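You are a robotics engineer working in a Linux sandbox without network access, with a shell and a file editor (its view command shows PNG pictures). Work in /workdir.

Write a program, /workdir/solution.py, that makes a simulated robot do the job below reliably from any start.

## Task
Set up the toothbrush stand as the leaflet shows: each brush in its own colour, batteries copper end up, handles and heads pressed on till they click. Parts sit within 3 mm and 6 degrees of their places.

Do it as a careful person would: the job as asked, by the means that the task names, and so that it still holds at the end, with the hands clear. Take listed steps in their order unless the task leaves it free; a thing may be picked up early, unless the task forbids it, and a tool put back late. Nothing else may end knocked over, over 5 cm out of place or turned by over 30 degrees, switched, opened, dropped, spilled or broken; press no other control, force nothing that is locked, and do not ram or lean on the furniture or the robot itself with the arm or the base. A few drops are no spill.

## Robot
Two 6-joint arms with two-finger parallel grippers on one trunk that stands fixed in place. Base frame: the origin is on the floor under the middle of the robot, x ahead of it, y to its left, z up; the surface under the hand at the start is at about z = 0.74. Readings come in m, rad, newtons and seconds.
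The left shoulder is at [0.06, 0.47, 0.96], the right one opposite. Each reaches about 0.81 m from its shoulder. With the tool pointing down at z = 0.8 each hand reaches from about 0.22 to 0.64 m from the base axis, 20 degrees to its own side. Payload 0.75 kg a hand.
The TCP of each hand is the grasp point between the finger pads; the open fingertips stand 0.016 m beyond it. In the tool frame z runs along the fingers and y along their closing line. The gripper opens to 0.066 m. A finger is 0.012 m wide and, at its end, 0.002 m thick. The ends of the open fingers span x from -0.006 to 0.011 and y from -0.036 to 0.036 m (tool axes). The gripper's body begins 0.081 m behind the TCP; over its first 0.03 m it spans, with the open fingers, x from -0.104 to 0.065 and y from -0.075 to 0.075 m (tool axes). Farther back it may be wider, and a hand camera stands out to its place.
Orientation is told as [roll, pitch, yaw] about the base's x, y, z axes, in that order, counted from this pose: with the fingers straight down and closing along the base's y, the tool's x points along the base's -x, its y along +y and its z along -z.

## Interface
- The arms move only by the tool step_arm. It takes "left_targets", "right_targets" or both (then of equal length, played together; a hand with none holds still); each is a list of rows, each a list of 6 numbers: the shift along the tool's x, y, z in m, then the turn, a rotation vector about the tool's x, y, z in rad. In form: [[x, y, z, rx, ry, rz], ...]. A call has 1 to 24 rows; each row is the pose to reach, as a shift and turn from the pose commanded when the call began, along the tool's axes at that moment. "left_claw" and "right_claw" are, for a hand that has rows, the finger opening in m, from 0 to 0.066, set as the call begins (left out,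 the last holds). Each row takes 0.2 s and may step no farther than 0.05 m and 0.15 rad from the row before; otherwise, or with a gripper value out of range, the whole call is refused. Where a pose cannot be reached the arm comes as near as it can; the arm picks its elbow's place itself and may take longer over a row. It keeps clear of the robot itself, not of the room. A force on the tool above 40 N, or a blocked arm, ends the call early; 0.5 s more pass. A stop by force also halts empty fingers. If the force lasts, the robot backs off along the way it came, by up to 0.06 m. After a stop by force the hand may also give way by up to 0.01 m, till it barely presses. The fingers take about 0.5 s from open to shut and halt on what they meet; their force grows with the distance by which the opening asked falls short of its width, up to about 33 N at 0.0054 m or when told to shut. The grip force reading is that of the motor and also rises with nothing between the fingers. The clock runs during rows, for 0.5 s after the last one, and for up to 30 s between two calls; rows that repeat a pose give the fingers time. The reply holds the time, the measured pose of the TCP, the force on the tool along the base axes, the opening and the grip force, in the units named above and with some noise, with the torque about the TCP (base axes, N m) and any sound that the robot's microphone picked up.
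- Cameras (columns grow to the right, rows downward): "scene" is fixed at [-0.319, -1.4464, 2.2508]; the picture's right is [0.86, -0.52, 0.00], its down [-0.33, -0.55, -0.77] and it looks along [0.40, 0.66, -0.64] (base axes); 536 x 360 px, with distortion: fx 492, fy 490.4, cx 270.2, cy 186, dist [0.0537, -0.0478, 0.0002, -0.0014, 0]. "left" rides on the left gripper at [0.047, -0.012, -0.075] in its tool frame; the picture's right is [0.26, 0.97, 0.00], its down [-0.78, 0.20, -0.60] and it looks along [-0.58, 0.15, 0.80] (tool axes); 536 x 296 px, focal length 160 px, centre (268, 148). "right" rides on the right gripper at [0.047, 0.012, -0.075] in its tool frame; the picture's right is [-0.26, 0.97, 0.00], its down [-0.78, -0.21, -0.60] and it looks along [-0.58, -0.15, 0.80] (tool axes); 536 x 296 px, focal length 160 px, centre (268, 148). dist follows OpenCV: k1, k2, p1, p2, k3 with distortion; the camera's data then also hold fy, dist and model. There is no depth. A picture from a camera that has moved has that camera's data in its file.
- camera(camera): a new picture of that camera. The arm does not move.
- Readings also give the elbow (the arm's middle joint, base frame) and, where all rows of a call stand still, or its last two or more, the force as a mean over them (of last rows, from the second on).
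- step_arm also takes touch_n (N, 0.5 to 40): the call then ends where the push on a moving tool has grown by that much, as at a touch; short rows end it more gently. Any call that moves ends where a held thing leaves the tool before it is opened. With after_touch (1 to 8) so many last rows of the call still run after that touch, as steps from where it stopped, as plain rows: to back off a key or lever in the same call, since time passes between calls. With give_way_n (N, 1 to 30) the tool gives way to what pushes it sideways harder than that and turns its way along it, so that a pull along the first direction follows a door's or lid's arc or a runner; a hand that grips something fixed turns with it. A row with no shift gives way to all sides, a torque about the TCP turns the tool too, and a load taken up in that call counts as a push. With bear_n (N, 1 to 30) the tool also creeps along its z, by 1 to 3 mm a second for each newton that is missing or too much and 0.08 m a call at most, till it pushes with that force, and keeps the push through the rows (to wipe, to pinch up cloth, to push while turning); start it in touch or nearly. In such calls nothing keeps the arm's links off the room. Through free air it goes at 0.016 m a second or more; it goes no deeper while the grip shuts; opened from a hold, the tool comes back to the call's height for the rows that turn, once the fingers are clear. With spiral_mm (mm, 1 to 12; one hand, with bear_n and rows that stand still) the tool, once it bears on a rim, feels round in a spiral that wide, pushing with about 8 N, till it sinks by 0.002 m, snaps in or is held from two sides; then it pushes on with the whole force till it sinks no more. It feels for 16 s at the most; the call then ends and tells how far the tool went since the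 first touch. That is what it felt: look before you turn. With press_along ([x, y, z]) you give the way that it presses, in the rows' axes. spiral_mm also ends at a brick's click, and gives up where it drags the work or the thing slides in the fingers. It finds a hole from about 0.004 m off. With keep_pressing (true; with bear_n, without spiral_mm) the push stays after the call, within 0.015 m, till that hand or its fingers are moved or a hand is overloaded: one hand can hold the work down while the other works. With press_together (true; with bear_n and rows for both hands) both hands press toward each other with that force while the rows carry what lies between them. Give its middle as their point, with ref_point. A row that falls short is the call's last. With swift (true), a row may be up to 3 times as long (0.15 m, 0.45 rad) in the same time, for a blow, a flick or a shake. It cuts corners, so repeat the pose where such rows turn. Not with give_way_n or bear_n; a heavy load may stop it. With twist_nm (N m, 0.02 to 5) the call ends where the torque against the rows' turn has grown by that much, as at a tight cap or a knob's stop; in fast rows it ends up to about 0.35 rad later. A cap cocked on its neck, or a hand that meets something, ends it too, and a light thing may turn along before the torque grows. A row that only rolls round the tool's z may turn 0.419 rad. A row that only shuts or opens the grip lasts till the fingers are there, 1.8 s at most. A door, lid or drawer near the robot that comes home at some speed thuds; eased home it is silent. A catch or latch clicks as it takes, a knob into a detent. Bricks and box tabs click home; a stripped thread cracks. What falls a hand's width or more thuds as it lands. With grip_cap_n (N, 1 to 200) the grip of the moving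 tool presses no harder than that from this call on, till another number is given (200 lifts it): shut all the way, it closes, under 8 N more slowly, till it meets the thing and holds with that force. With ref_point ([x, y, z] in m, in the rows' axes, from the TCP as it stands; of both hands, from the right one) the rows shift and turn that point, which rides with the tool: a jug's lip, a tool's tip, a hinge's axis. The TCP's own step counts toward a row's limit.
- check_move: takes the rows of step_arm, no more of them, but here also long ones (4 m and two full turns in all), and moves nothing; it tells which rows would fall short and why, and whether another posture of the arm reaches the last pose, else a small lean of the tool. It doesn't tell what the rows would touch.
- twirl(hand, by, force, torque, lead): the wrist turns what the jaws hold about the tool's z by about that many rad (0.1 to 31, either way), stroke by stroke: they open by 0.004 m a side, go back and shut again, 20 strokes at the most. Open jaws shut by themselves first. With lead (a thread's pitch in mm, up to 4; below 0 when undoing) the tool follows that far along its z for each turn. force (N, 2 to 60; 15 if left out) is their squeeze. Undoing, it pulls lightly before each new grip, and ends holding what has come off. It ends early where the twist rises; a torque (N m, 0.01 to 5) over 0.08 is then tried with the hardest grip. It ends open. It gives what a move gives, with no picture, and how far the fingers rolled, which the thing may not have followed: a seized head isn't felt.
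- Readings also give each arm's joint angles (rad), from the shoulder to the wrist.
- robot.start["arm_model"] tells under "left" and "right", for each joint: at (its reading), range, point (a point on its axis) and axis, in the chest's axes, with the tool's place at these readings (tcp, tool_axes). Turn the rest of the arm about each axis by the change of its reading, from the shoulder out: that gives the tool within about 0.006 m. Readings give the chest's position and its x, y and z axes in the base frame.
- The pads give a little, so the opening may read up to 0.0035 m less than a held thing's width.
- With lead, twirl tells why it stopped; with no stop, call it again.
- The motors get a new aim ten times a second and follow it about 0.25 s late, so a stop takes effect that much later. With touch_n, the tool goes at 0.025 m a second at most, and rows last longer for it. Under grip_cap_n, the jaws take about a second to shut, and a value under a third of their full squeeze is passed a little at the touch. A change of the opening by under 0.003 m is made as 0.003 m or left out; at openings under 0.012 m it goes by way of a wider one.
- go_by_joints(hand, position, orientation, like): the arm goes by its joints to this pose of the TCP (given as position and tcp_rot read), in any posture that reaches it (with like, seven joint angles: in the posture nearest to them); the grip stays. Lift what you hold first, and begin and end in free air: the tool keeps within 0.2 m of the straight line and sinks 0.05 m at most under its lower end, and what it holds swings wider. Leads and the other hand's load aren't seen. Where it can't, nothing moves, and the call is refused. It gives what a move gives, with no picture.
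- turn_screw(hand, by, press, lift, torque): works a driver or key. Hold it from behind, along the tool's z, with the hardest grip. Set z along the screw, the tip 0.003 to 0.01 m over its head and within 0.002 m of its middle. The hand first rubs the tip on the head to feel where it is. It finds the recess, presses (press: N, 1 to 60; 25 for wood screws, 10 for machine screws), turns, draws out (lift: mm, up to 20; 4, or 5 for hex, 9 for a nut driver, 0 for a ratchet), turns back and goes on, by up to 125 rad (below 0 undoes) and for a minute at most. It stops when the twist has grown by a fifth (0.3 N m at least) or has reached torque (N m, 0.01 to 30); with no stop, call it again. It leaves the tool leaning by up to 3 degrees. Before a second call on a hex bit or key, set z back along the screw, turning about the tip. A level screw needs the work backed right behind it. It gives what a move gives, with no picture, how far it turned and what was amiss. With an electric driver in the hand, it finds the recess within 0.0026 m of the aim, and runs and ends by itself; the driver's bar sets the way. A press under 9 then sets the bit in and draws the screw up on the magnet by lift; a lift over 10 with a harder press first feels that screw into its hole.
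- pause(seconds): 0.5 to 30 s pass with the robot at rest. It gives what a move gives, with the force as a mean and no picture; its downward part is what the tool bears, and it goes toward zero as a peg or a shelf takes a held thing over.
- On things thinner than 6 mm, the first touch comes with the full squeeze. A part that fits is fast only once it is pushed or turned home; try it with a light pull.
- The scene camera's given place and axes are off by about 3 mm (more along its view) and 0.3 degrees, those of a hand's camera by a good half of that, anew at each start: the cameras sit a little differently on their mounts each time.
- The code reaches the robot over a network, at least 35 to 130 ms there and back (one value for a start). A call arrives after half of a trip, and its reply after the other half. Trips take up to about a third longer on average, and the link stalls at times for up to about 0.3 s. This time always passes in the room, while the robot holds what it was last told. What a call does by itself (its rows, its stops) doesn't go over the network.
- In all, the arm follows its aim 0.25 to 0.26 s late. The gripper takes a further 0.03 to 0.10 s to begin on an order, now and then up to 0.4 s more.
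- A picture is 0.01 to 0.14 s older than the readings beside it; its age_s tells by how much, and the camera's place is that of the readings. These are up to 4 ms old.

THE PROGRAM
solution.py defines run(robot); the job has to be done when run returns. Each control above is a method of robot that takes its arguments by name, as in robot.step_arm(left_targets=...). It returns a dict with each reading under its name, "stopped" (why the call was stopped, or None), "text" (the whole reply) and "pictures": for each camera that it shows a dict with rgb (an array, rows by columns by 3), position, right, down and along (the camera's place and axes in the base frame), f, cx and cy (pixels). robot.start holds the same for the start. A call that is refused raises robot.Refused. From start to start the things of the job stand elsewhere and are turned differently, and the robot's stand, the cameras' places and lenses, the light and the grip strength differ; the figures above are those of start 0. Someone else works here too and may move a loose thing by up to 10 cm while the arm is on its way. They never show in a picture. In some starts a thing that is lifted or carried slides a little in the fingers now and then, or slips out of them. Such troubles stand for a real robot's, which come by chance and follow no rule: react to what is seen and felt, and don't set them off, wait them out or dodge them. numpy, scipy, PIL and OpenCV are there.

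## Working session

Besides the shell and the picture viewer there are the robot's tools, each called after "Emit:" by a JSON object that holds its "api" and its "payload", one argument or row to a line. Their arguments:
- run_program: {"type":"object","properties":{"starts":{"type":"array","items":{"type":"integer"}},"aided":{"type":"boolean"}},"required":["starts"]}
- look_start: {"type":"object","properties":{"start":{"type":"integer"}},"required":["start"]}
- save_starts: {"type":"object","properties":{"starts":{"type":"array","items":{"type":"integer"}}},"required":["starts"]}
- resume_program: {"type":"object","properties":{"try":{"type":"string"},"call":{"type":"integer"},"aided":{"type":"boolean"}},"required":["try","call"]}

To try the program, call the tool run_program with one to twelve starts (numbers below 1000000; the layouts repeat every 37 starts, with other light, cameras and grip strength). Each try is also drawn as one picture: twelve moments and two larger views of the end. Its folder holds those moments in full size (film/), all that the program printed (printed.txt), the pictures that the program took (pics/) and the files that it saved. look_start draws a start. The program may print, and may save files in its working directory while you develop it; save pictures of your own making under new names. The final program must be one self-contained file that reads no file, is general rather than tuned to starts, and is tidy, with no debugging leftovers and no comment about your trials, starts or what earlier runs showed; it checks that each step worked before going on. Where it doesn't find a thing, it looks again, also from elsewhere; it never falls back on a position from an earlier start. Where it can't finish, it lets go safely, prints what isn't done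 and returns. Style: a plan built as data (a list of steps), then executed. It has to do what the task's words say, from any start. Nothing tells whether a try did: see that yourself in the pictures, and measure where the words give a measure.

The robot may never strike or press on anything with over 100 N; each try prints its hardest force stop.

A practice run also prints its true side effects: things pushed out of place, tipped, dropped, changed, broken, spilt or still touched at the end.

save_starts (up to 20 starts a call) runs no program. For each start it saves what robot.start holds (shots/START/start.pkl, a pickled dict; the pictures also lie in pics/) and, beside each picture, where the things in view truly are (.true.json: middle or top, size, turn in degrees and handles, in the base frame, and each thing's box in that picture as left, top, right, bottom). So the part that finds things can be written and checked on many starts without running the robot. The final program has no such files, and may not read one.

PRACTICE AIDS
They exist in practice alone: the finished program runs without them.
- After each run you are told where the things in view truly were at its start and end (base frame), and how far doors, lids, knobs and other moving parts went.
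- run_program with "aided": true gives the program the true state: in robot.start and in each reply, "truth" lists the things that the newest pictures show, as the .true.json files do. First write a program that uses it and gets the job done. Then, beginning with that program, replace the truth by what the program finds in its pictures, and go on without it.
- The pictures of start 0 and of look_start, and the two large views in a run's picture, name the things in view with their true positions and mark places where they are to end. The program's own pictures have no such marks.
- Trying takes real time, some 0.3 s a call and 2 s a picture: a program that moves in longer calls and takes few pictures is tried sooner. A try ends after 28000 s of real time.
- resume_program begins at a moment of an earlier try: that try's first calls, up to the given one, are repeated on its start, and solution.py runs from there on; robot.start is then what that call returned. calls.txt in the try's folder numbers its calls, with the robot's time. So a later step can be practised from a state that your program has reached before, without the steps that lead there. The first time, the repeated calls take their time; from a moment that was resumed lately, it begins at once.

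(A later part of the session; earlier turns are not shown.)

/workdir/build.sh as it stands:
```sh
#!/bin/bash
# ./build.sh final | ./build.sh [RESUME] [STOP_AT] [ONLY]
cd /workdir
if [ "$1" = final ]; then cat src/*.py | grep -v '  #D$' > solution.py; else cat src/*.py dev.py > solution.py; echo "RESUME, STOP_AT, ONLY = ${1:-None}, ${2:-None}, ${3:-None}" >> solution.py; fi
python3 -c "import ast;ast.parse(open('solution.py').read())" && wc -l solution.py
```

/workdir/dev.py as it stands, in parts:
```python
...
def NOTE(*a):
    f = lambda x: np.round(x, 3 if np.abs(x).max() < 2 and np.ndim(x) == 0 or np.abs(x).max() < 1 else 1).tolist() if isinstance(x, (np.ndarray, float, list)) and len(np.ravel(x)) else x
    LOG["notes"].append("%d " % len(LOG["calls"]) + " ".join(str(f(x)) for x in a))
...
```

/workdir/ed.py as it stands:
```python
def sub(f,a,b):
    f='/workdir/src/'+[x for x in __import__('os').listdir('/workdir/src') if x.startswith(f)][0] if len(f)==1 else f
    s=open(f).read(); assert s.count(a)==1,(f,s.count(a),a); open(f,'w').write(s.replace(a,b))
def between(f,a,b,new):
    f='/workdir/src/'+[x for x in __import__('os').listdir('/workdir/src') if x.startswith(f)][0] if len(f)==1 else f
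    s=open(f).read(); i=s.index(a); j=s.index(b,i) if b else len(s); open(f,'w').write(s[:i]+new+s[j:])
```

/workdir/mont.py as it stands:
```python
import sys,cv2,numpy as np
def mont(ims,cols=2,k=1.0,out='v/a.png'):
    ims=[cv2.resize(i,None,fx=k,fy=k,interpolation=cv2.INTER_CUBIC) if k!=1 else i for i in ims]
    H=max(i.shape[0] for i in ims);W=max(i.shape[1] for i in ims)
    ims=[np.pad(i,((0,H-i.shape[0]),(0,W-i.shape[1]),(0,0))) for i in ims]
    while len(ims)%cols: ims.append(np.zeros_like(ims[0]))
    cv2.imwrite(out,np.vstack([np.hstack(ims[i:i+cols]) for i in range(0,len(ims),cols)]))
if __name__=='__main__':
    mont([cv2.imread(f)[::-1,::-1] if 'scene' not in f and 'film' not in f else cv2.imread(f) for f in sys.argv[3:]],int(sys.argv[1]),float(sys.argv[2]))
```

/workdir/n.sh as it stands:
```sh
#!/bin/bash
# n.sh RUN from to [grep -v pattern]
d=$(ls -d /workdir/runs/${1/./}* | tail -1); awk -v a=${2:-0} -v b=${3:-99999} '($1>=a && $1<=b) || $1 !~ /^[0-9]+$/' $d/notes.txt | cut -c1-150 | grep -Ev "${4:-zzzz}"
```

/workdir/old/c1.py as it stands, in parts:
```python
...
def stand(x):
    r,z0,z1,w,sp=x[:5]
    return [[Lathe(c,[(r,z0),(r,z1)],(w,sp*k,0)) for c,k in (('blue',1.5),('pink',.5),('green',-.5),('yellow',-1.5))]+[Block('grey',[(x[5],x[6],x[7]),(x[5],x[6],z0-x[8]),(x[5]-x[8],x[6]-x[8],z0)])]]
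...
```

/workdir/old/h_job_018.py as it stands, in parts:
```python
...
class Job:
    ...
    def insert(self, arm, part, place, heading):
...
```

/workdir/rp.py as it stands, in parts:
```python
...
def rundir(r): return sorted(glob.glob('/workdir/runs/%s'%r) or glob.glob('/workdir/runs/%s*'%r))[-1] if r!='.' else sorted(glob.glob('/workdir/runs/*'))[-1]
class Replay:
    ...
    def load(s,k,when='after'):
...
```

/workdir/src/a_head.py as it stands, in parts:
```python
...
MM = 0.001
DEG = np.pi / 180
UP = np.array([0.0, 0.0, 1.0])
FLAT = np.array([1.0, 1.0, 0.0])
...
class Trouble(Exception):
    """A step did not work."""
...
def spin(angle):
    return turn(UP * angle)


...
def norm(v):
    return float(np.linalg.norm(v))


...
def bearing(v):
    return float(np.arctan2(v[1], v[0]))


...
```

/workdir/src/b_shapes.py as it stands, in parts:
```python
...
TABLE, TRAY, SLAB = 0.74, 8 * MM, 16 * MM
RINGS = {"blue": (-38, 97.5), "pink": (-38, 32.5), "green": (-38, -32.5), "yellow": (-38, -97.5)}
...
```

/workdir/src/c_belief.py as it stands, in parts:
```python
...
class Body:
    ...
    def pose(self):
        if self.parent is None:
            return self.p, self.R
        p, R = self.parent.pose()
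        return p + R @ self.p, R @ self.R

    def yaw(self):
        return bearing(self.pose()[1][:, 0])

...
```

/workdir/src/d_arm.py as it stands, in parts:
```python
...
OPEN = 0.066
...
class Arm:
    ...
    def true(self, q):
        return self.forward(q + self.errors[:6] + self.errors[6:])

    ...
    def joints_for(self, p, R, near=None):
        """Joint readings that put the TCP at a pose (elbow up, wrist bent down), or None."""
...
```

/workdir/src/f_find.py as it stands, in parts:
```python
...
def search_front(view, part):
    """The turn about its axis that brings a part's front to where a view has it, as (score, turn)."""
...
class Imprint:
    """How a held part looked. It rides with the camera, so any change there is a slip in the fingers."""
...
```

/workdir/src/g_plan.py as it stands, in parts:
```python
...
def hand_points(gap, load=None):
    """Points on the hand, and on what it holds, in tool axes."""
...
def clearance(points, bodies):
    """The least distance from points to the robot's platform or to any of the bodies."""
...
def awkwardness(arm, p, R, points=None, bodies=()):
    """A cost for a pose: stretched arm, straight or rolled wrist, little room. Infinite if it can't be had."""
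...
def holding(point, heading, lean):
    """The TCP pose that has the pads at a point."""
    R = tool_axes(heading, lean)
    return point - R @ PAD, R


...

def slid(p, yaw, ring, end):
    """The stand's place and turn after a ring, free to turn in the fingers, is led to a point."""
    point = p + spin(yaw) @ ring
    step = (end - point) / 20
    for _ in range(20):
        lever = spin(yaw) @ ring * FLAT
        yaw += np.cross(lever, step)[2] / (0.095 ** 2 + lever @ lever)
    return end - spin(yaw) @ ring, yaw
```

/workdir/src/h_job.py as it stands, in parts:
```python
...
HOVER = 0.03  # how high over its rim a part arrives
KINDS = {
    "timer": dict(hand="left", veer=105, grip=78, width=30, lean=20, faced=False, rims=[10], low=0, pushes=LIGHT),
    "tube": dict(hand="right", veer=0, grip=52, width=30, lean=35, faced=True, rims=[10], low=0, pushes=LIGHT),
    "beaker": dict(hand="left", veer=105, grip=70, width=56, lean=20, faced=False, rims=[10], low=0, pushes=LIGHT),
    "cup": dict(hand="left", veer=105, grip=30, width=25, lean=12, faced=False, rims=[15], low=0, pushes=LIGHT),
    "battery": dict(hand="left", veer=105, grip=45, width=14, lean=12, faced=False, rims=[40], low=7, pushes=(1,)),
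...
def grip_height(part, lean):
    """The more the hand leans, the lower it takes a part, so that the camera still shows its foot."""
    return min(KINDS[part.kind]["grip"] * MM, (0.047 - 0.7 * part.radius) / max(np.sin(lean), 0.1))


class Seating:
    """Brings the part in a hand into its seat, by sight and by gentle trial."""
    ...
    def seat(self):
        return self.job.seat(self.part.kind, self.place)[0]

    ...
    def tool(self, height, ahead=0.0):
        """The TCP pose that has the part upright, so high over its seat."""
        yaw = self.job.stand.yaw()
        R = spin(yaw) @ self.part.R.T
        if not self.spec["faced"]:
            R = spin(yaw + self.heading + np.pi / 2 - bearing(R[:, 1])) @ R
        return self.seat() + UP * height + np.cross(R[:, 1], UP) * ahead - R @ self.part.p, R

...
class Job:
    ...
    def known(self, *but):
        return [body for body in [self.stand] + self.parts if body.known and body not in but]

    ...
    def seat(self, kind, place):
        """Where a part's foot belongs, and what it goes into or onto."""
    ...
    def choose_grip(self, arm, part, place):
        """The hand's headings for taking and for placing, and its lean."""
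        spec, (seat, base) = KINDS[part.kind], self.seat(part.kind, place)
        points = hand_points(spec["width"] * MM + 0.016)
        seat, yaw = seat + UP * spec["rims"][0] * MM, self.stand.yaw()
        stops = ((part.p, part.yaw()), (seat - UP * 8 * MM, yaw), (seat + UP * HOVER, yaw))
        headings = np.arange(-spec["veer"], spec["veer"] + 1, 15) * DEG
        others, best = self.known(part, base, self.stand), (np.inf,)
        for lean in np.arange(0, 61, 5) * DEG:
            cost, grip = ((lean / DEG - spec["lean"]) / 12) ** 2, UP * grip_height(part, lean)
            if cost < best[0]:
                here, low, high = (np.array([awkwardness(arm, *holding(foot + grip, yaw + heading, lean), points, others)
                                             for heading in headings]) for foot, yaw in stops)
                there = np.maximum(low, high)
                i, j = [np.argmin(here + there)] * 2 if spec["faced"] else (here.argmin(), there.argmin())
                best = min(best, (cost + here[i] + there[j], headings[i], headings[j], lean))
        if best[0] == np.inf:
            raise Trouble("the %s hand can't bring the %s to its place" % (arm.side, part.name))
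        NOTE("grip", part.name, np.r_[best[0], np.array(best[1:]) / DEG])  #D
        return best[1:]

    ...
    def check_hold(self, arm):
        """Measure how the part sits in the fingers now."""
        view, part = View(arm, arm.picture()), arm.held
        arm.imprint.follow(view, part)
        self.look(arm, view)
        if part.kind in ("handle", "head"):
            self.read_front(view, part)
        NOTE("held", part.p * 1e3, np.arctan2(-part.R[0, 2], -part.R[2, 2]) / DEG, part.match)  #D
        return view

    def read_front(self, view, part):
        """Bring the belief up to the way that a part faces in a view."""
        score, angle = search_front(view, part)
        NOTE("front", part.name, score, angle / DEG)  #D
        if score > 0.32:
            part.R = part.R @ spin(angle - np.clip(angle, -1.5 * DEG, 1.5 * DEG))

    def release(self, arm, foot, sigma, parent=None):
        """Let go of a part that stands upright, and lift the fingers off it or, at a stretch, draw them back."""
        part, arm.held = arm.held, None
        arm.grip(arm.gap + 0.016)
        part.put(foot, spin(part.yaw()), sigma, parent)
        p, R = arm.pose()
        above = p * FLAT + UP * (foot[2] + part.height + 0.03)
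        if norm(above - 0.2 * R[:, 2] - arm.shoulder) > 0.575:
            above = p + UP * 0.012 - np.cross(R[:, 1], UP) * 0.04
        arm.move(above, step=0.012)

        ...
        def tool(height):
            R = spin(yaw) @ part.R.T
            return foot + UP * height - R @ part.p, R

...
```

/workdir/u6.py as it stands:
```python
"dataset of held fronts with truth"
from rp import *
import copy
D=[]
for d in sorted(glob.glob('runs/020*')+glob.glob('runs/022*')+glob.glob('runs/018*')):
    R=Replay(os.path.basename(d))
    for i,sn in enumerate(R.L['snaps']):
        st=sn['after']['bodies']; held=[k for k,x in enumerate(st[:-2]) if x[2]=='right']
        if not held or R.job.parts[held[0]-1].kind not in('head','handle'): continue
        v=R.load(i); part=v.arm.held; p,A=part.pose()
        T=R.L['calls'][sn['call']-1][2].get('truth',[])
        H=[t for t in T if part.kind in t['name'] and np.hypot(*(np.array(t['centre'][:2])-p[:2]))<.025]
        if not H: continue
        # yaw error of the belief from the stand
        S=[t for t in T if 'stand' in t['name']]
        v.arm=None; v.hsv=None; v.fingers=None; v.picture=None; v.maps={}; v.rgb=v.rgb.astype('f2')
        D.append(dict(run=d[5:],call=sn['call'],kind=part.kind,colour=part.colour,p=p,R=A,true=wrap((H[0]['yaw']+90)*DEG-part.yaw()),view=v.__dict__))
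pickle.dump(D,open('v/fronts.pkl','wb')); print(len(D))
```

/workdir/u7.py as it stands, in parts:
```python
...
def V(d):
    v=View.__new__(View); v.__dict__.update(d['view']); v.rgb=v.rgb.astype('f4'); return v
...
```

```bash
cd /workdir; sed -i "s#glob.glob('runs/020\*')+glob.glob('runs/022\*')+glob.glob('runs/018\*')#glob.glob('runs/020*')+glob.glob('runs/022*')+glob.glob('runs/023*')#" u6.py; sed -i "s#D.append(dict(run=d\[5:\],#D.append(dict(pp=part.p,pR=part.R,run=d[5:],#" u6.py; python3 u6.py; cat u7.py | head -12; cat > y2.py <<'EOF'
from u7 import D,V
from rp import *
import collections
seq=collections.defaultdict(list)
for d in D:
    if d['kind']!='handle': continue
    v=V(d); v.hsv=cv2.cvtColor(v.rgb,cv2.COLOR_RGB2HSV); v.maps={}
    part=types.SimpleNamespace(kind='handle',pose=lambda:(d['p'],d['R']@spin(d['true']))); sc,a=search_front(v,part)
    side=bearing(-(v.p-d['p'])@d['R'])/DEG
    seq[d['colour'],d['run']].append((a/DEG,sc,side,d['true']/DEG))
for c in RINGS:
    print(c)
    for (cc,r),s in seq.items():
        if cc==c: print('  ',r,'side %d'%s[0][2],'err',[int(round(x[0])) for x in s],'true',[int(round(x[3])) for x in s],'%.2f'%s[0][1])
EOF
python3 y2.py
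```

```text
430
from rp import *
D=pickle.load(open('v/fronts.pkl','rb'))
def V(d):
    v=View.__new__(View); v.__dict__.update(d['view']); v.rgb=v.rgb.astype('f4'); return v
H=[(d,V(d)) for d in D if d['kind']=='handle']
az=np.array([wrap(bearing((v.p-d['p'])@d['R'])-np.pi-d['true'])/DEG for d,v in H])
def run(r,wy,lim,ymax=8,zc=46.3,wz=5.2):
    y,z=np.mgrid[-ymax:ymax+.1:0.8,39:55:1.1].reshape(2,-1); N=np.c_[-np.cos(y/r),np.sin(y/r),0*y]; P=(N*r+np.outer(z,UP))*MM; pat=ramp(1-np.hypot(y/wy,(z-zc)/wz),.1); E=[];S=[]
    for d,v in H:
        p,R=d['p'],d['R']@spin(d['true']); im=v.rgb.min(2); rises=np.arange(-3,3.1,1)[:,None,None]*MM*R[:,2]; best=(0,0)
        for a in range(-14,15):
            A=R@spin(a*DEG); sh=(unit((v.p-p-P@A.T)*FLAT)*(N@A.T)).sum(1)>lim
[np.int64(4), np.int64(109), np.int64(11), np.int64(90), np.int64(12)]
blue
   020_start1 side 2 err [-1, -1, 0, -1, -1] true [0, 0, 0, 0, 0] 0.82
   020_start10 side 2 err [0, -1, -1, 0] true [-1, 0, 0, -1] 0.82
   020_start11 side 5 err [1, 0, 0, -1] true [0, 0, 3, 3] 0.82
   020_start12 side 3 err [0, 0, 0, 0] true [0, 0, -1, -1] 0.83
   020_start3 side 3 err [0, 0, -1, 0] true [-3, -3, -2, -3] 0.84
   020_start6 side 2 err [-1, -1, -1, -1] true [0, 0, 0, 1] 0.82
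   020_start7 side 4 err [0, 0, 0, 0, 0, 0, 0, 0, 0] true [1, 1, 1, 1, 1, 1, 1, 1, 1] 0.83
   022_start15 side 5 err [0, 0, 1, 1] true [1, 1, 0, 0] 0.81
   022_start21 side 6 err [0, -1, -1, 0, -1] true [0, 1, 0, 0, 0] 0.82
   022_start22 side 3 err [0, -1, -1, -1] true [0, 0, 1, 0] 0.82
   022_start23 side 2 err [0, -1, -1, -1, -1] true [0, 0, 1, 0, 0] 0.82
   022_start25 side 4 err [-1, 0, 0, -1] true [2, 2, 1, 1] 0.82
   023_start29 side 3 err [-1, -1, -1, -1, 0] true [2, 1, 1, 1, 1] 0.82
   023_start30 side 4 err [0, 0, 0, -2] true [0, 0, 3, 3] 0.82
   023_start31 side 3 err [0, 0, 0, 0] true [1, 0, 0, 0] 0.83
   023_start32 side 4 err [-1, -1, 0, 1] true [0, 0, 0, 0] 0.82
   023_start33 side 3 err [0, 0, 0, 0] true [1, 1, 1, 1] 0.82
   023_start34 side 3 err [0, 0, 0, 0] true [-1, -1, -1, -1] 0.82
   023_start35 side 3 err [0, 0, 0, 0] true [0, 0, -1, 0] 0.83
   023_start36 side 3 err [0, 0, 0, 1, 1, 0, 0, 0] true [0, 0, 0, 0, 0, 1, 0, 0] 0.83
   023_start37 side 3 err [0, 0, 0, -1] true [0, 0, 0, 1] 0.82
   023_start51 side 4 err [-1, -1, 0, -1, -1, -1, -1, -1] true [1, 1, 0, 1, 1, 1, 1, 1] 0.82
   023_start52 side 4 err [-2, -3, -2, -2, -1] true [0, 0, 1, 1, 1] 0.83
   023_start54 side 2 err [0, 0, 0, 0] true [-1, 0, 0, 0] 0.83
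pink
   020_start1 side 32 err [0, -1, 0, -1] true [-1, 0, -1, 0] 0.85
   020_start10 side 30 err [2, 3, -2, -1] true [-1, -1, 0, -1] 0.81
   020_start11 side 33 err [0, 4, 4, 3] true [0, 0, -1, 0] 0.84
   020_start12 side -16 err [0, 1, 1, 1] true [0, 0, 0, 0] 0.86
   020_start3 side 34 err [0, 3, 0, 4] true [-3, -2, -2, -3] 0.82
   020_start6 side 31 err [0, 0, 2, 0, 2] true [0, 0, 0, 0, 0] 0.84
   020_start7 side 33 err [0, 0, 0, 0] true [0, 0, 0, 0] 0.85
   022_start15 side 32 err [0, 1, 0, -1] true [0, 0, -1, -1] 0.83
   022_start21 side 35 err [2, -1, 1, 2, 1] true [0, 1, -3, -4, -3] 0.81
   022_start22 side 32 err [0, 0, 3, 3] true [0, 0, 0, 1] 0.84
   022_start23 side 32 err [-2, 1, 2, 0] true [0, 0, 0, 0] 0.84
   022_start25 side 32 err [-1, 2, 2, 1] true [1, -10, -7, -6] 0.82
   023_start29 side 31 err [1, 2, 1, 2] true [2, 2, -2, -2] 0.84
   023_start30 side 32 err [3, 3, 0, 3] true [-1, 0, -9, -2] 0.83
   023_start31 side 32 err [-1, -1, 2, -1] true [0, 1, 1, -1] 0.83
   023_start32 side 33 err [-3, -1, -2, -3] true [0, 0, 0, 0] 0.82
   023_start33 side 33 err [1, 0, 1, 0] true [1, 1, 0, 0] 0.82
   023_start34 side 32 err [4, 4, 0, 0] true [-1, -1, -2, -2] 0.84
   023_start35 side 32 err [3, 3, 2, 2, 2, 1, 5] true [0, 0, -11, -6, -3, -3, -3] 0.84
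   023_start36 side 32 err [1, 0, 4, 4] true [0, 1, 0, -3] 0.79
   023_start37 side 31 err [1, 4, 4, 4, 1] true [0, 0, 0, -2, -3] 0.71
   023_start51 side 32 err [1, 1, 2, 3] true [0, 1, -1, 0] 0.84
   023_start52 side 33 err [0, 0, 2, 2] true [0, 0, -7, -4] 0.84
   023_start54 side 31 err [-1, 2, 2, 0] true [0, -1, -1, -1] 0.84
green
   020_start1 side 31 err [2, 2, 2, 0] true [-1, -1, 0, -1] 0.85
   023_start29 side 32 err [2, 1] true [2, 2] 0.85
   023_start31 side 32 err [3, 2, 2, 2] true [1, 1, -1, 0] 0.85
yellow
```

```bash
cd /workdir; cat k2.py | head -30; grep -h "grip .* handle" runs/023*/notes.txt | cut -d' ' -f3- | sort | awk '{print $1,$3,$4,$6}' | tr '\n' ' '
```

```text
"k2.py BATCH kind : true offset of a rear part in the stand frame along the run"
from rp import *
def rel(T,kind):
    S=[t for t in T if 'stand' in t['name']]; B=[t for t in T if t['name'].endswith(kind)]
    if not S or not B: return None
    S=S[0]; a=np.radians(S['yaw']+90); R=np.array([[np.cos(a),np.sin(a)],[-np.sin(a),np.cos(a)]])
    return np.r_[R@(np.array(B[0]['centre'][:2])-S['centre'][:2])*1e3-REAR_RINGS[kind],B[0]['centre'][2]*1e3,B[0]['tilt']].round(1)
kind=sys.argv[2]
for d in sorted(glob.glob('/workdir/runs/%s*'%sys.argv[1])):
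    try: L=pickle.load(open(d+'/log.pkl','rb'))
    except: continue
    N=L['notes']; i=[k for k,n in enumerate(N) if '== fit '+kind in n][0]; j=[k for k,n in enumerate(N) if k>i and '==' in n][0]
    print(d[-8:],' | '.join(n for n in N[i:j] if n.split()[1] in('grip','hover','down','push','placed')))
    c0=int([n for n in N[i:j] if n.split()[1]=='hover'][-1].split()[0]); c1=int(N[j].split()[0]); last=None; out=[]
    for c in range(c0-1,c1+1):
        r=rel(L['calls'][c][2].get('truth',[]),kind)
        if r is not None and (last is None or abs(r-last).max()>0.3): out.append('%d:%s'%(c,r.tolist())); last=r
    print('    ',*out,'END',rel(L.get('end',[]),kind))
blue [3.2, 15.0, 15.0] blue [3.3, 15.0, 15.0] blue [3.3, 15.0, 15.0] blue [3.5, 15.0, 15.0] blue [3.6, 15.0, 15.0] blue [3.6, 15.0, 15.0] blue [3.6, 15.0, 15.0] blue [3.7, 15.0, 15.0] blue [3.9, 15.0, 15.0] blue [4.3, 15.0, 15.0] blue [4.3, 15.0, 15.0] blue [4.6, 30.0, 20.0] blue [7.3, 15.0, 15.0] green [0.0, 45.0, 5.0] green [0.0, 45.0, 5.0] green [0.1, 45.0, 5.0] green [0.2, 45.0, 10.0] green [0.2, 45.0, 10.0] green [0.2, 45.0, 10.0] green [0.2, 45.0, 10.0] green [0.2, 45.0, 10.0] green [0.2, 45.0, 10.0] green [0.2, 45.0, 5.0] green [0.2, 45.0, 5.0] green [0.2, 45.0, 5.0] pink [0.3, 45.0, 10.0] pink [0.3, 45.0, 10.0] pink [0.3, 45.0, 10.0] pink [0.3, 45.0, 10.0] pink [0.3, 45.0, 10.0] pink [0.3, 45.0, 10.0] pink [0.4, 45.0, 10.0] pink [0.4, 45.0, 10.0] pink [0.4, 45.0, 10.0] pink [0.4, 45.0, 10.0] pink [0.4, 45.0, 10.0] pink [0.5, 45.0, 10.0] yellow [0.0, 45.0, 5.0] yellow [0.0, 45.0, 5.0] yellow [0.0, 45.0, 5.0] yellow [0.0, 45.0, 5.0] yellow [0.0, 45.0, 5.0] yellow [0.0, 45.0, 5.0] yellow [0.0, 45.0, 5.0] yellow [0.0, 45.0, 5.0] yellow [0.0, 45.0, 5.0] yellow [0.0, 45.0, 5.0] yellow [0.0, 45.0, 5.0] yellow [0.0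, 45.0, 5.0] 
```

```bash
cd /workdir; cat > y3.py <<'EOF'
"cost per heading for handles"
from rp import *
import io
class U(pickle.Unpickler):
    def persistent_load(s,n): return None if n=='robot' else globals()[n]
for r in sys.argv[1:]:
  L=pickle.load(open(rundir(r)+'/log.pkl','rb'))
  for c,(step,blob) in L['points'].items():
    if step[:2]!=('fit','handle'): continue
    job=U(io.BytesIO(blob)).load(); arm=job.arms['right']; place=step[2]; part=[p for p in job.parts if p.kind=='handle' and p.colour==place][0]
    spec,(seat,base)=KINDS['handle'],job.seat('handle',place); points=hand_points(.041); seat=seat+UP*.02; yaw=job.stand.yaw()
    stops=((part.p,part.yaw()),(seat-UP*.008,yaw),(seat+UP*HOVER,yaw)); others=job.known(part,base,job.stand)
    print(r,place,end=': ')
    for h in (-15,0,15,22,30,45):
        best=(np.inf,0,0,0,0)
        for lean in range(0,40,5):
            g=UP*grip_height(part,lean*DEG); a=[awkwardness(arm,*holding(f+g,y+h*DEG,lean*DEG),points,others) for f,y in stops]
            best=min(best,(((lean-5)/12)**2+a[0]+max(a[1:]),lean,*a))
        print('h%d %.1f l%d (%.1f %.1f %.1f)'%(h,*best),end=' | ')
    print()
EOF
python3 y3.py 023_start29 023_start36 023_start52
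```

```text
023_start29 blue: h-15 5.2 l15 (1.8 1.9 2.7) | h0 4.6 l15 (2.5 0.8 1.4) | h15 3.3 l15 (2.0 0.3 0.6) | h22 2.8 l15 (1.7 0.1 0.4) | h30 7.0 l15 (6.0 0.1 0.2) | h45 10.3 l0 (4.3 4.4 5.7) | 
023_start29 pink: h-15 1.3 l10 (0.5 0.6 0.3) | h0 0.5 l0 (0.1 0.2 0.2) | h15 4.4 l15 (2.5 1.1 0.1) | h22 2.5 l15 (1.3 0.5 0.0) | h30 1.3 l15 (0.6 0.0 0.0) | h45 0.4 l10 (0.0 0.1 0.0) | 
023_start29 green: h-15 0.8 l10 (0.1 0.4 0.2) | h0 0.9 l5 (0.3 0.5 0.1) | h15 1.4 l10 (0.0 1.2 0.0) | h22 1.0 l15 (0.0 0.3 0.0) | h30 0.5 l10 (0.0 0.3 0.0) | h45 0.2 l10 (0.0 0.0 0.0) | 
023_start29 yellow: h-15 0.8 l10 (0.1 0.6 0.3) | h0 0.4 l0 (0.0 0.2 0.1) | h15 1.8 l10 (0.0 1.6 0.0) | h22 1.3 l10 (0.0 1.1 0.0) | h30 0.7 l10 (0.0 0.5 0.0) | h45 0.0 l5 (0.0 0.0 0.0) | 
023_start36 blue: h-15 inf l0 (0.0 0.0 0.0) | h0 9.5 l20 (3.1 3.8 4.9) | h15 7.3 l15 (2.0 3.5 4.6) | h22 6.1 l20 (2.5 1.4 2.0) | h30 9.4 l20 (6.3 0.9 1.5) | h45 inf l0 (0.0 0.0 0.0) | 
023_start36 pink: h-15 1.8 l10 (0.4 0.9 1.2) | h0 2.3 l5 (0.9 1.1 1.3) | h15 4.1 l15 (2.4 1.0 0.1) | h22 2.3 l15 (1.3 0.3 0.0) | h30 1.2 l10 (0.7 0.3 0.1) | h45 0.4 l10 (0.1 0.1 0.0) | 
023_start36 green: h-15 0.8 l10 (0.1 0.6 0.3) | h0 1.0 l5 (0.3 0.7 0.1) | h15 1.6 l15 (0.0 0.9 0.1) | h22 1.2 l15 (0.0 0.5 0.0) | h30 0.7 l10 (0.0 0.5 0.0) | h45 0.2 l5 (0.2 0.0 0.0) | 
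023_start36 yellow: h-15 0.7 l10 (0.1 0.4 0.2) | h0 0.3 l0 (0.0 0.1 0.1) | h15 1.3 l10 (0.0 1.2 0.0) | h22 1.3 l10 (0.0 1.1 0.0) | h30 0.5 l10 (0.0 0.3 0.0) | h45 0.0 l5 (0.0 0.0 0.0) | 
023_start52 blue: h-15 5.5 l15 (2.0 2.0 2.8) | h0 4.6 l15 (2.5 0.9 1.4) | h15 3.2 l15 (1.8 0.3 0.6) | h22 3.0 l15 (1.9 0.2 0.4) | h30 7.3 l20 (5.7 0.0 0.0) | h45 11.3 l5 (8.3 2.1 3.0) | 
023_start52 pink: h-15 1.0 l10 (0.4 0.5 0.3) | h0 0.7 l0 (0.3 0.2 0.2) | h15 3.4 l15 (1.9 0.8 0.1) | h22 1.8 l15 (0.7 0.4 0.0) | h30 0.8 l15 (0.1 0.0 0.0) | h45 0.3 l10 (0.1 0.1 0.0) | 
023_start52 green: h-15 1.1 l10 (0.3 0.6 0.3) | h0 1.4 l10 (0.1 1.1 0.1) | h15 1.6 l15 (0.0 0.9 0.0) | h22 1.2 l15 (0.0 0.5 0.0) | h30 0.7 l10 (0.0 0.5 0.0) | h45 0.2 l10 (0.0 0.0 0.0) | 
023_start52 yellow: h-15 0.6 l10 (0.0 0.4 0.2) | h0 0.3 l0 (0.0 0.1 0.0) | h15 1.4 l10 (0.0 1.3 0.0) | h22 1.0 l10 (0.0 0.9 0.0) | h30 0.5 l10 (0.0 0.4 0.0) | h45 0.0 l5 (0.0 0.0 0.0) | 
```

```bash
cd /workdir; ./n.sh 023_start36 30 62 'snap' | head -30; grep -l "left the tool" runs/*/notes.txt; ./n.sh 022_start23 25 70 'snap|approach|expect|score' | head -20; python3 - <<'EOF'
import pickle,glob
L=pickle.load(open('/workdir/runs/023_start36/log.pkl','rb'))
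for c in range(45,52):
    n,k,r=L['calls'][c]; print(c+1,n,k,{a:r[a] for a in r if a in('left_finger_gap','left_contact_force','left_position','left_grasp_force','heard')},[ (t['centre'],t['yaw'],t['tilt']) for t in r.get('truth',[]) if 'stand' in t['name']])
EOF
```

```text
31 found battery 0.62 [0.521, 0.279, 0.748] False
31 found battery 0.5 [0.488, 0.468, 0.748] False
31 found battery 0.36 [0.503, 0.408, 0.748] False
31 found battery 0.36 [0.503, 0.408, 0.748] False
33 found battery 0.7 [0.5, 0.405, 0.748] True
33 found battery 0.7 [0.512, 0.342, 0.748] False
33 found battery 0.54 [0.521, 0.285, 0.748] False
33 == drag left
33 drag left [-234.3, -12.4] 25.8
33 stroke 2.1 left [-38.0, 32.5, 31.0] 0.0 25.0 expect 5.4
35 expect stand 0.834 0.923
38 approach miss [-1.8, -0.1, -2.9]
40 dragged 0.031 [7.4, 6.1, 2.0]
43 stand score 0.78
43 drag left [-123.1, -13.6] 8.6
43 stroke 0.102 left [-38.0, 32.5, 31.0] -45.0 5.0 expect 16.4
45 expect stand 0.874 0.921
47 approach miss [3.0, 0.9, 0.5]
49 STOP stopped in row 18 (left hand): the held thing left the tool; the commanded pose is now the measured one
49 dragged 0.0 [-5.1, -1.3, -0.4]
52 stand score 0.8
52 drag left [-30.6, -4.0] -17.4
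52 stroke 1.031 left [-38.0, -97.5, 31.0] -60.0 15.0 expect 2.2
54 expect stand 0.819 0.952
56 approach miss [-1.5, 0.5, -2.5]
58 dragged 0.032 [4.1, 1.3, 2.9]
61 stand score 0.37
61 drag left [3.7, -1.6] -5.0
61 == fit beaker None
61 grip beaker [1.1, 0.0, -45.0, 25.0]
runs/022_start23/notes.txt
runs/023_start36/notes.txt
29 found beaker 0.86 [0.702, 0.456, 0.748] False
29 found timer 0.85 [0.702, 0.345, 0.748] False
29 found blue cup 0.86 [0.594, 0.369, 0.748] False
29 found pink cup 0.87 [0.594, 0.499, 0.748] False
29 found green cup 0.84 [0.603, 0.306, 0.748] False
29 found yellow cup 0.84 [0.594, 0.435, 0.748] False
29 found battery 0.16 [0.705, 0.61, 0.748] False
29 found battery 0.16 [0.705, 0.61, 0.748] False
29 found battery 0.16 [0.705, 0.61, 0.748] False
29 found battery 0.16 [0.705, 0.61, 0.748] False
31 found battery 0.19 [0.594, 0.432, 0.748] False
31 found battery 0.19 [0.594, 0.432, 0.748] False
31 found battery 0.19 [0.594, 0.432, 0.748] False
31 found battery 0.19 [0.594, 0.432, 0.748] False
33 found battery 0.59 [0.503, 0.435, 0.748] False
33 found battery 0.59 [0.503, 0.372, 0.748] False
33 found battery 0.51 [0.5, 0.309, 0.748] False
33 found battery 0.19 [0.594, 0.432, 0.748] False
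35 found battery 0.52 [0.5, 0.496, 0.748] False
35 == drag left
46 step_arm {} {'left_position': [0.4207, 0.0861, 0.7802], 'left_contact_force': [-5.9, 5.7, 3.3], 'left_finger_gap': 0.0464, 'left_grasp_force': 0.1} [([0.458, 0.054, 0.755], -95.0, 0)]
47 camera {'camera': 'left'} {} [([0.458, 0.054, 0.755], -95.0, 0)]
48 step_arm {'grip_cap_n': 200, 'left_claw': 0.0} {'left_position': [0.4205, 0.0857, 0.7802], 'left_contact_force': [-3.1, 2.8, -0.2], 'left_finger_gap': 0.0315, 'left_grasp_force': 27.0} [([0.459, 0.054, 0.755], -95.0, 0)]
49 step_arm {} {'left_position': [0.287, 0.0592, 0.7797], 'left_contact_force': [-2.7, 4.5, -0.1], 'left_finger_gap': 0.0, 'left_grasp_force': 21.5} [([0.367, 0.043, 0.755], -69.0, 0)]
50 step_arm {'left_claw': 0.046} {'left_position': [0.287, 0.0593, 0.7798], 'left_contact_force': [-2.5, 3.6, -0.9], 'left_finger_gap': 0.0464, 'left_grasp_force': 0.0} [([0.367, 0.043, 0.755], -69.0, 0)]
51 step_arm {} {'left_position': [0.2863, 0.06, 0.8571], 'left_contact_force': [-0.2, -0.3, -6.8], 'left_finger_gap': 0.0464, 'left_grasp_force': 0.1} [([0.367, 0.043, 0.755], -69.0, 0)]
52 camera {'camera': 'left'} {} [([0.367, 0.043, 0.755], -69.0, 0)]
```

```bash
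cd /workdir; tail -8 dev.py; grep -n "def route" -A 32 src/g_plan.py | head -5; grep -n "imprint" src/*.py; grep -n "left the tool" -B4 runs/022_start23/notes.txt | cut -c1-140
```

```text
    NOTE("real", time.time() - t, "cpu", time.process_time())
    pickle.dump(LOG, open("log.pkl", "wb")); open("notes.txt", "w").write("\n".join(LOG["notes"]) + "\n")
_cp = CHECKPOINT
def CHECKPOINT(job, *step):
    _cp(job, *step)
    if step == ("park", "left") and "truth" in LOG["start"]:
        arm = job.arms["left"]; s = job.stand
        job.travel(arm, s.p + s.R @ np.array([-0.038, -0.03, 0.26]), tool_axes(s.yaw() - np.pi / 2, 0), OPEN); arm.picture()
62:def route(arm, p, R, bodies):
63-    """A joint path up, across and down to a pose: as low as leaves room, so that little can fall far."""
64-    (p0, R0), goal = arm.pose(), arm.joints_for(p, R)
65-    if goal is None:
66-        raise Trouble("a pose is out of the %s arm's reach" % arm.side)
src/d_arm.py:50:        self.gain, self.held, self.imprint, self.heard = np.ones(3), None, None, ""
src/h_job.py:409:        arm.imprint, part.sunk = Imprint(self.look(arm), part), -1
src/h_job.py:412:        arm.imprint = Imprint(self.check_hold(arm), part)
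src/h_job.py:417:        arm.imprint.follow(view, part)
50-44 drag left [-136.8, 1.3] 7.7
51-44 stroke 0.033 left [-38.0, 32.5, 31.0] -60.0 5.0 expect 15.7
52-46 expect stand 0.868 0.926
53-48 approach miss [2.6, -0.2, -1.1]
54:50 STOP stopped in row 18 (left hand): the held thing left the tool; the commanded pose is now the measured one
```

```bash
cd /workdir; cat > /tmp/e.py <<'EOF'
import sys; sys.path.insert(0,'/workdir')
from ed import *
between('g','def route(arm, p, R, bodies):','def slid(','''def column(arm, q, height):
    """The joint path straight up from a posture to a height, as far as the arm reaches."""
    (p, R, _), path = arm.true(q), [q]
    for z in np.linspace(p[2], height, max(0, int((height - p[2] + 0.018) / 0.022)) + 1)[1:]:
        q = arm.joints_for(p * FLAT + UP * z, R, q)
        if q is None:
            break
        path.append(q)
    return path


def route(arm, p, R, bodies):
    """A joint path up, across and down to a pose: as low as leaves room, so that little can fall far."""
    p0, goal = arm.pose()[0], arm.joints_for(p, R)
    if goal is None:
        raise Trouble("a pose is out of the %s arm's reach" % arm.side)
    points = hand_points(OPEN if arm.held is None else arm.gap, arm.held)
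    best = (-np.inf, None)
    for height in np.arange(min(p0[2], p[2]), 1.12, 0.015):
        up, down = column(arm, arm.q, height), column(arm, goal, height)[::-1]
        n = int(max(abs(down[0] - up[-1]) / [0.06, 0.06, 0.06, 0.13, 0.13, 0.13])) + 2
        across = up[-1] + np.outer((1 - np.cos(np.linspace(0, np.pi, n + 3)[1:])) / 2, down[0] - up[-1])
        rooms = []
        for q in np.linspace(up[-1], down[0], 2 * n):
            p1, R1, _ = arm.true(q)
            world = p1 + points @ R1.T
            wanted = min(0.025, 0.008 + 0.3 * min(norm((p1 - p0) * FLAT), norm((p1 - p) * FLAT)))
            rooms.append(min(clearance(world, bodies), world[:, 2].min() - TABLE - TRAY) - wanted)
        if min(rooms) > best[0] + MM:
            best = (min(rooms), up[1:] + list(across) + down[1:])
        if best[0] >= -MM:
            break
    if best[0] < -0.012:
        raise Trouble("the %s arm finds no clear way" % arm.side)
    return best[1]


''')
sub('h','''                there = np.maximum(low, high)
''','''                there = np.maximum(low, high) + spec["faced"] * ((headings - 5 * DEG) / (20 * DEG)) ** 2
''')
sub('h','''        """The hand's headings for taking and for placing, and its lean."""''','''        """The hand's headings for taking and for placing, and its lean. The camera should face a part's front."""''')
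sub('h','''        if part.kind in ("handle", "head"):
            self.read_front(view, part)
''','''        if part.kind in ("handle", "head") and abs(self.read_front(view, part)) > 5 * DEG:
            arm.imprint = Imprint(view, part)
''')
between('h','    def read_front(self, view, part):','    def release(','''    def read_front(self, view, part):
        """Bring the belief up to the way that a part faces in a view; tell by how much it had turned."""
        score, angle = search_front(view, part)
        NOTE("front", part.name, score, angle / DEG)  #D
        angle = (angle - np.clip(angle, -DEG, DEG)) * (score > 0.32)
        part.R = part.R @ spin(angle)
        return angle

''')
EOF
python3 /tmp/e.py; ./build.sh; cat > /tmp/t.py <<'EOF'
import sys; sys.path.insert(0,'/workdir')
from rp import *
R=Replay('023_start36'); k=[i for i,sn in enumerate(R.L['snaps']) if sn['call']<=347][-1]; v=R.load(k); job=R.job; arm=job.arms['right']
job.seated={('cup','blue'):[p for p in job.parts if p.name=='blue cup'][0]}
S=Seating(job,arm,'blue',15*DEG); path=route(arm,*S.tool(.05,.01),job.known(arm.held))
for q in path: p,Rr,_=arm.true(q); print(p.round(3),q.round(2),round(clearance(p+hand_points(arm.gap,arm.held)@Rr.T,job.known(arm.held)),3))
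EOF
python3 /tmp/t.py
```

```text
1556 solution.py
[ 0.516 -0.224  0.85 ] [ 0.51  0.55  1.52 -0.07  0.8   0.27] 0.026
[ 0.516 -0.224  0.872] [ 0.51  0.51  1.5  -0.07  0.85  0.26] 0.03
[ 0.516 -0.224  0.894] [ 0.51  0.48  1.47 -0.06  0.91  0.26] 0.035
[ 0.516 -0.224  0.916] [ 0.51  0.46  1.43 -0.06  0.97  0.25] 0.039
[ 0.516 -0.224  0.938] [ 0.51  0.44  1.39 -0.06  1.03  0.25] 0.039
[ 0.516 -0.224  0.959] [ 0.51  0.42  1.35 -0.06  1.1   0.24] 0.055
[ 0.516 -0.224  0.981] [ 0.51  0.41  1.29 -0.05  1.16  0.24] 0.076
[ 0.516 -0.224  1.003] [ 0.51  0.4   1.23 -0.05  1.23  0.23] 0.098
[ 0.516 -0.224  1.025] [ 0.51  0.39  1.16 -0.05  1.3   0.23] 0.12
[ 0.516 -0.224  1.047] [ 0.51  0.4   1.08 -0.05  1.38  0.22] 0.142
[ 0.516 -0.224  1.068] [ 0.51  0.41  0.99 -0.05  1.46  0.22] 0.164
[ 0.515 -0.22   1.068] [ 0.52  0.42  0.99 -0.05  1.46  0.22] 0.163
[ 0.513 -0.209  1.065] [ 0.54  0.43  0.97 -0.05  1.46  0.24] 0.16
[ 0.509 -0.191  1.06 ] [ 0.58  0.46  0.94 -0.06  1.47  0.26] 0.155
[ 0.503 -0.166  1.053] [ 0.63  0.5   0.9  -0.07  1.47  0.3 ] 0.149
[ 0.492 -0.137  1.045] [ 0.68  0.54  0.86 -0.07  1.48  0.34] 0.14
[ 0.478 -0.104  1.035] [ 0.75  0.59  0.8  -0.08  1.49  0.38] 0.13
[ 0.459 -0.069  1.023] [ 0.82  0.65  0.75 -0.09  1.5   0.43] 0.113
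[ 0.436 -0.034  1.01 ] [ 0.89  0.7   0.69 -0.1   1.51  0.48] 0.077
[ 0.409 -0.001  0.997] [ 0.97  0.76  0.63 -0.11  1.52  0.53] 0.063
[0.381 0.029 0.983] [ 1.04  0.82  0.57 -0.12  1.53  0.58] 0.05
[0.352 0.054 0.97 ] [ 1.11  0.87  0.52 -0.13  1.54  0.63] 0.037
[0.325 0.074 0.959] [ 1.16  0.91  0.47 -0.14  1.55  0.67] 0.025
[0.301 0.089 0.949] [ 1.21  0.95  0.43 -0.15  1.55  0.7 ] 0.045
[0.283 0.099 0.942] [ 1.25  0.98  0.4  -0.15  1.56  0.72] 0.05
[0.272 0.105 0.937] [ 1.27  0.99  0.39 -0.16  1.56  0.74] 0.045
[0.268 0.107 0.936] [ 1.28  1.    0.38 -0.16  1.56  0.74] 0.044
[0.268 0.107 0.914] [ 1.28  0.97  0.52 -0.16  1.46  0.76] 0.034
[0.268 0.107 0.892] [ 1.28  0.96  0.61 -0.16  1.38  0.77] 0.03
```

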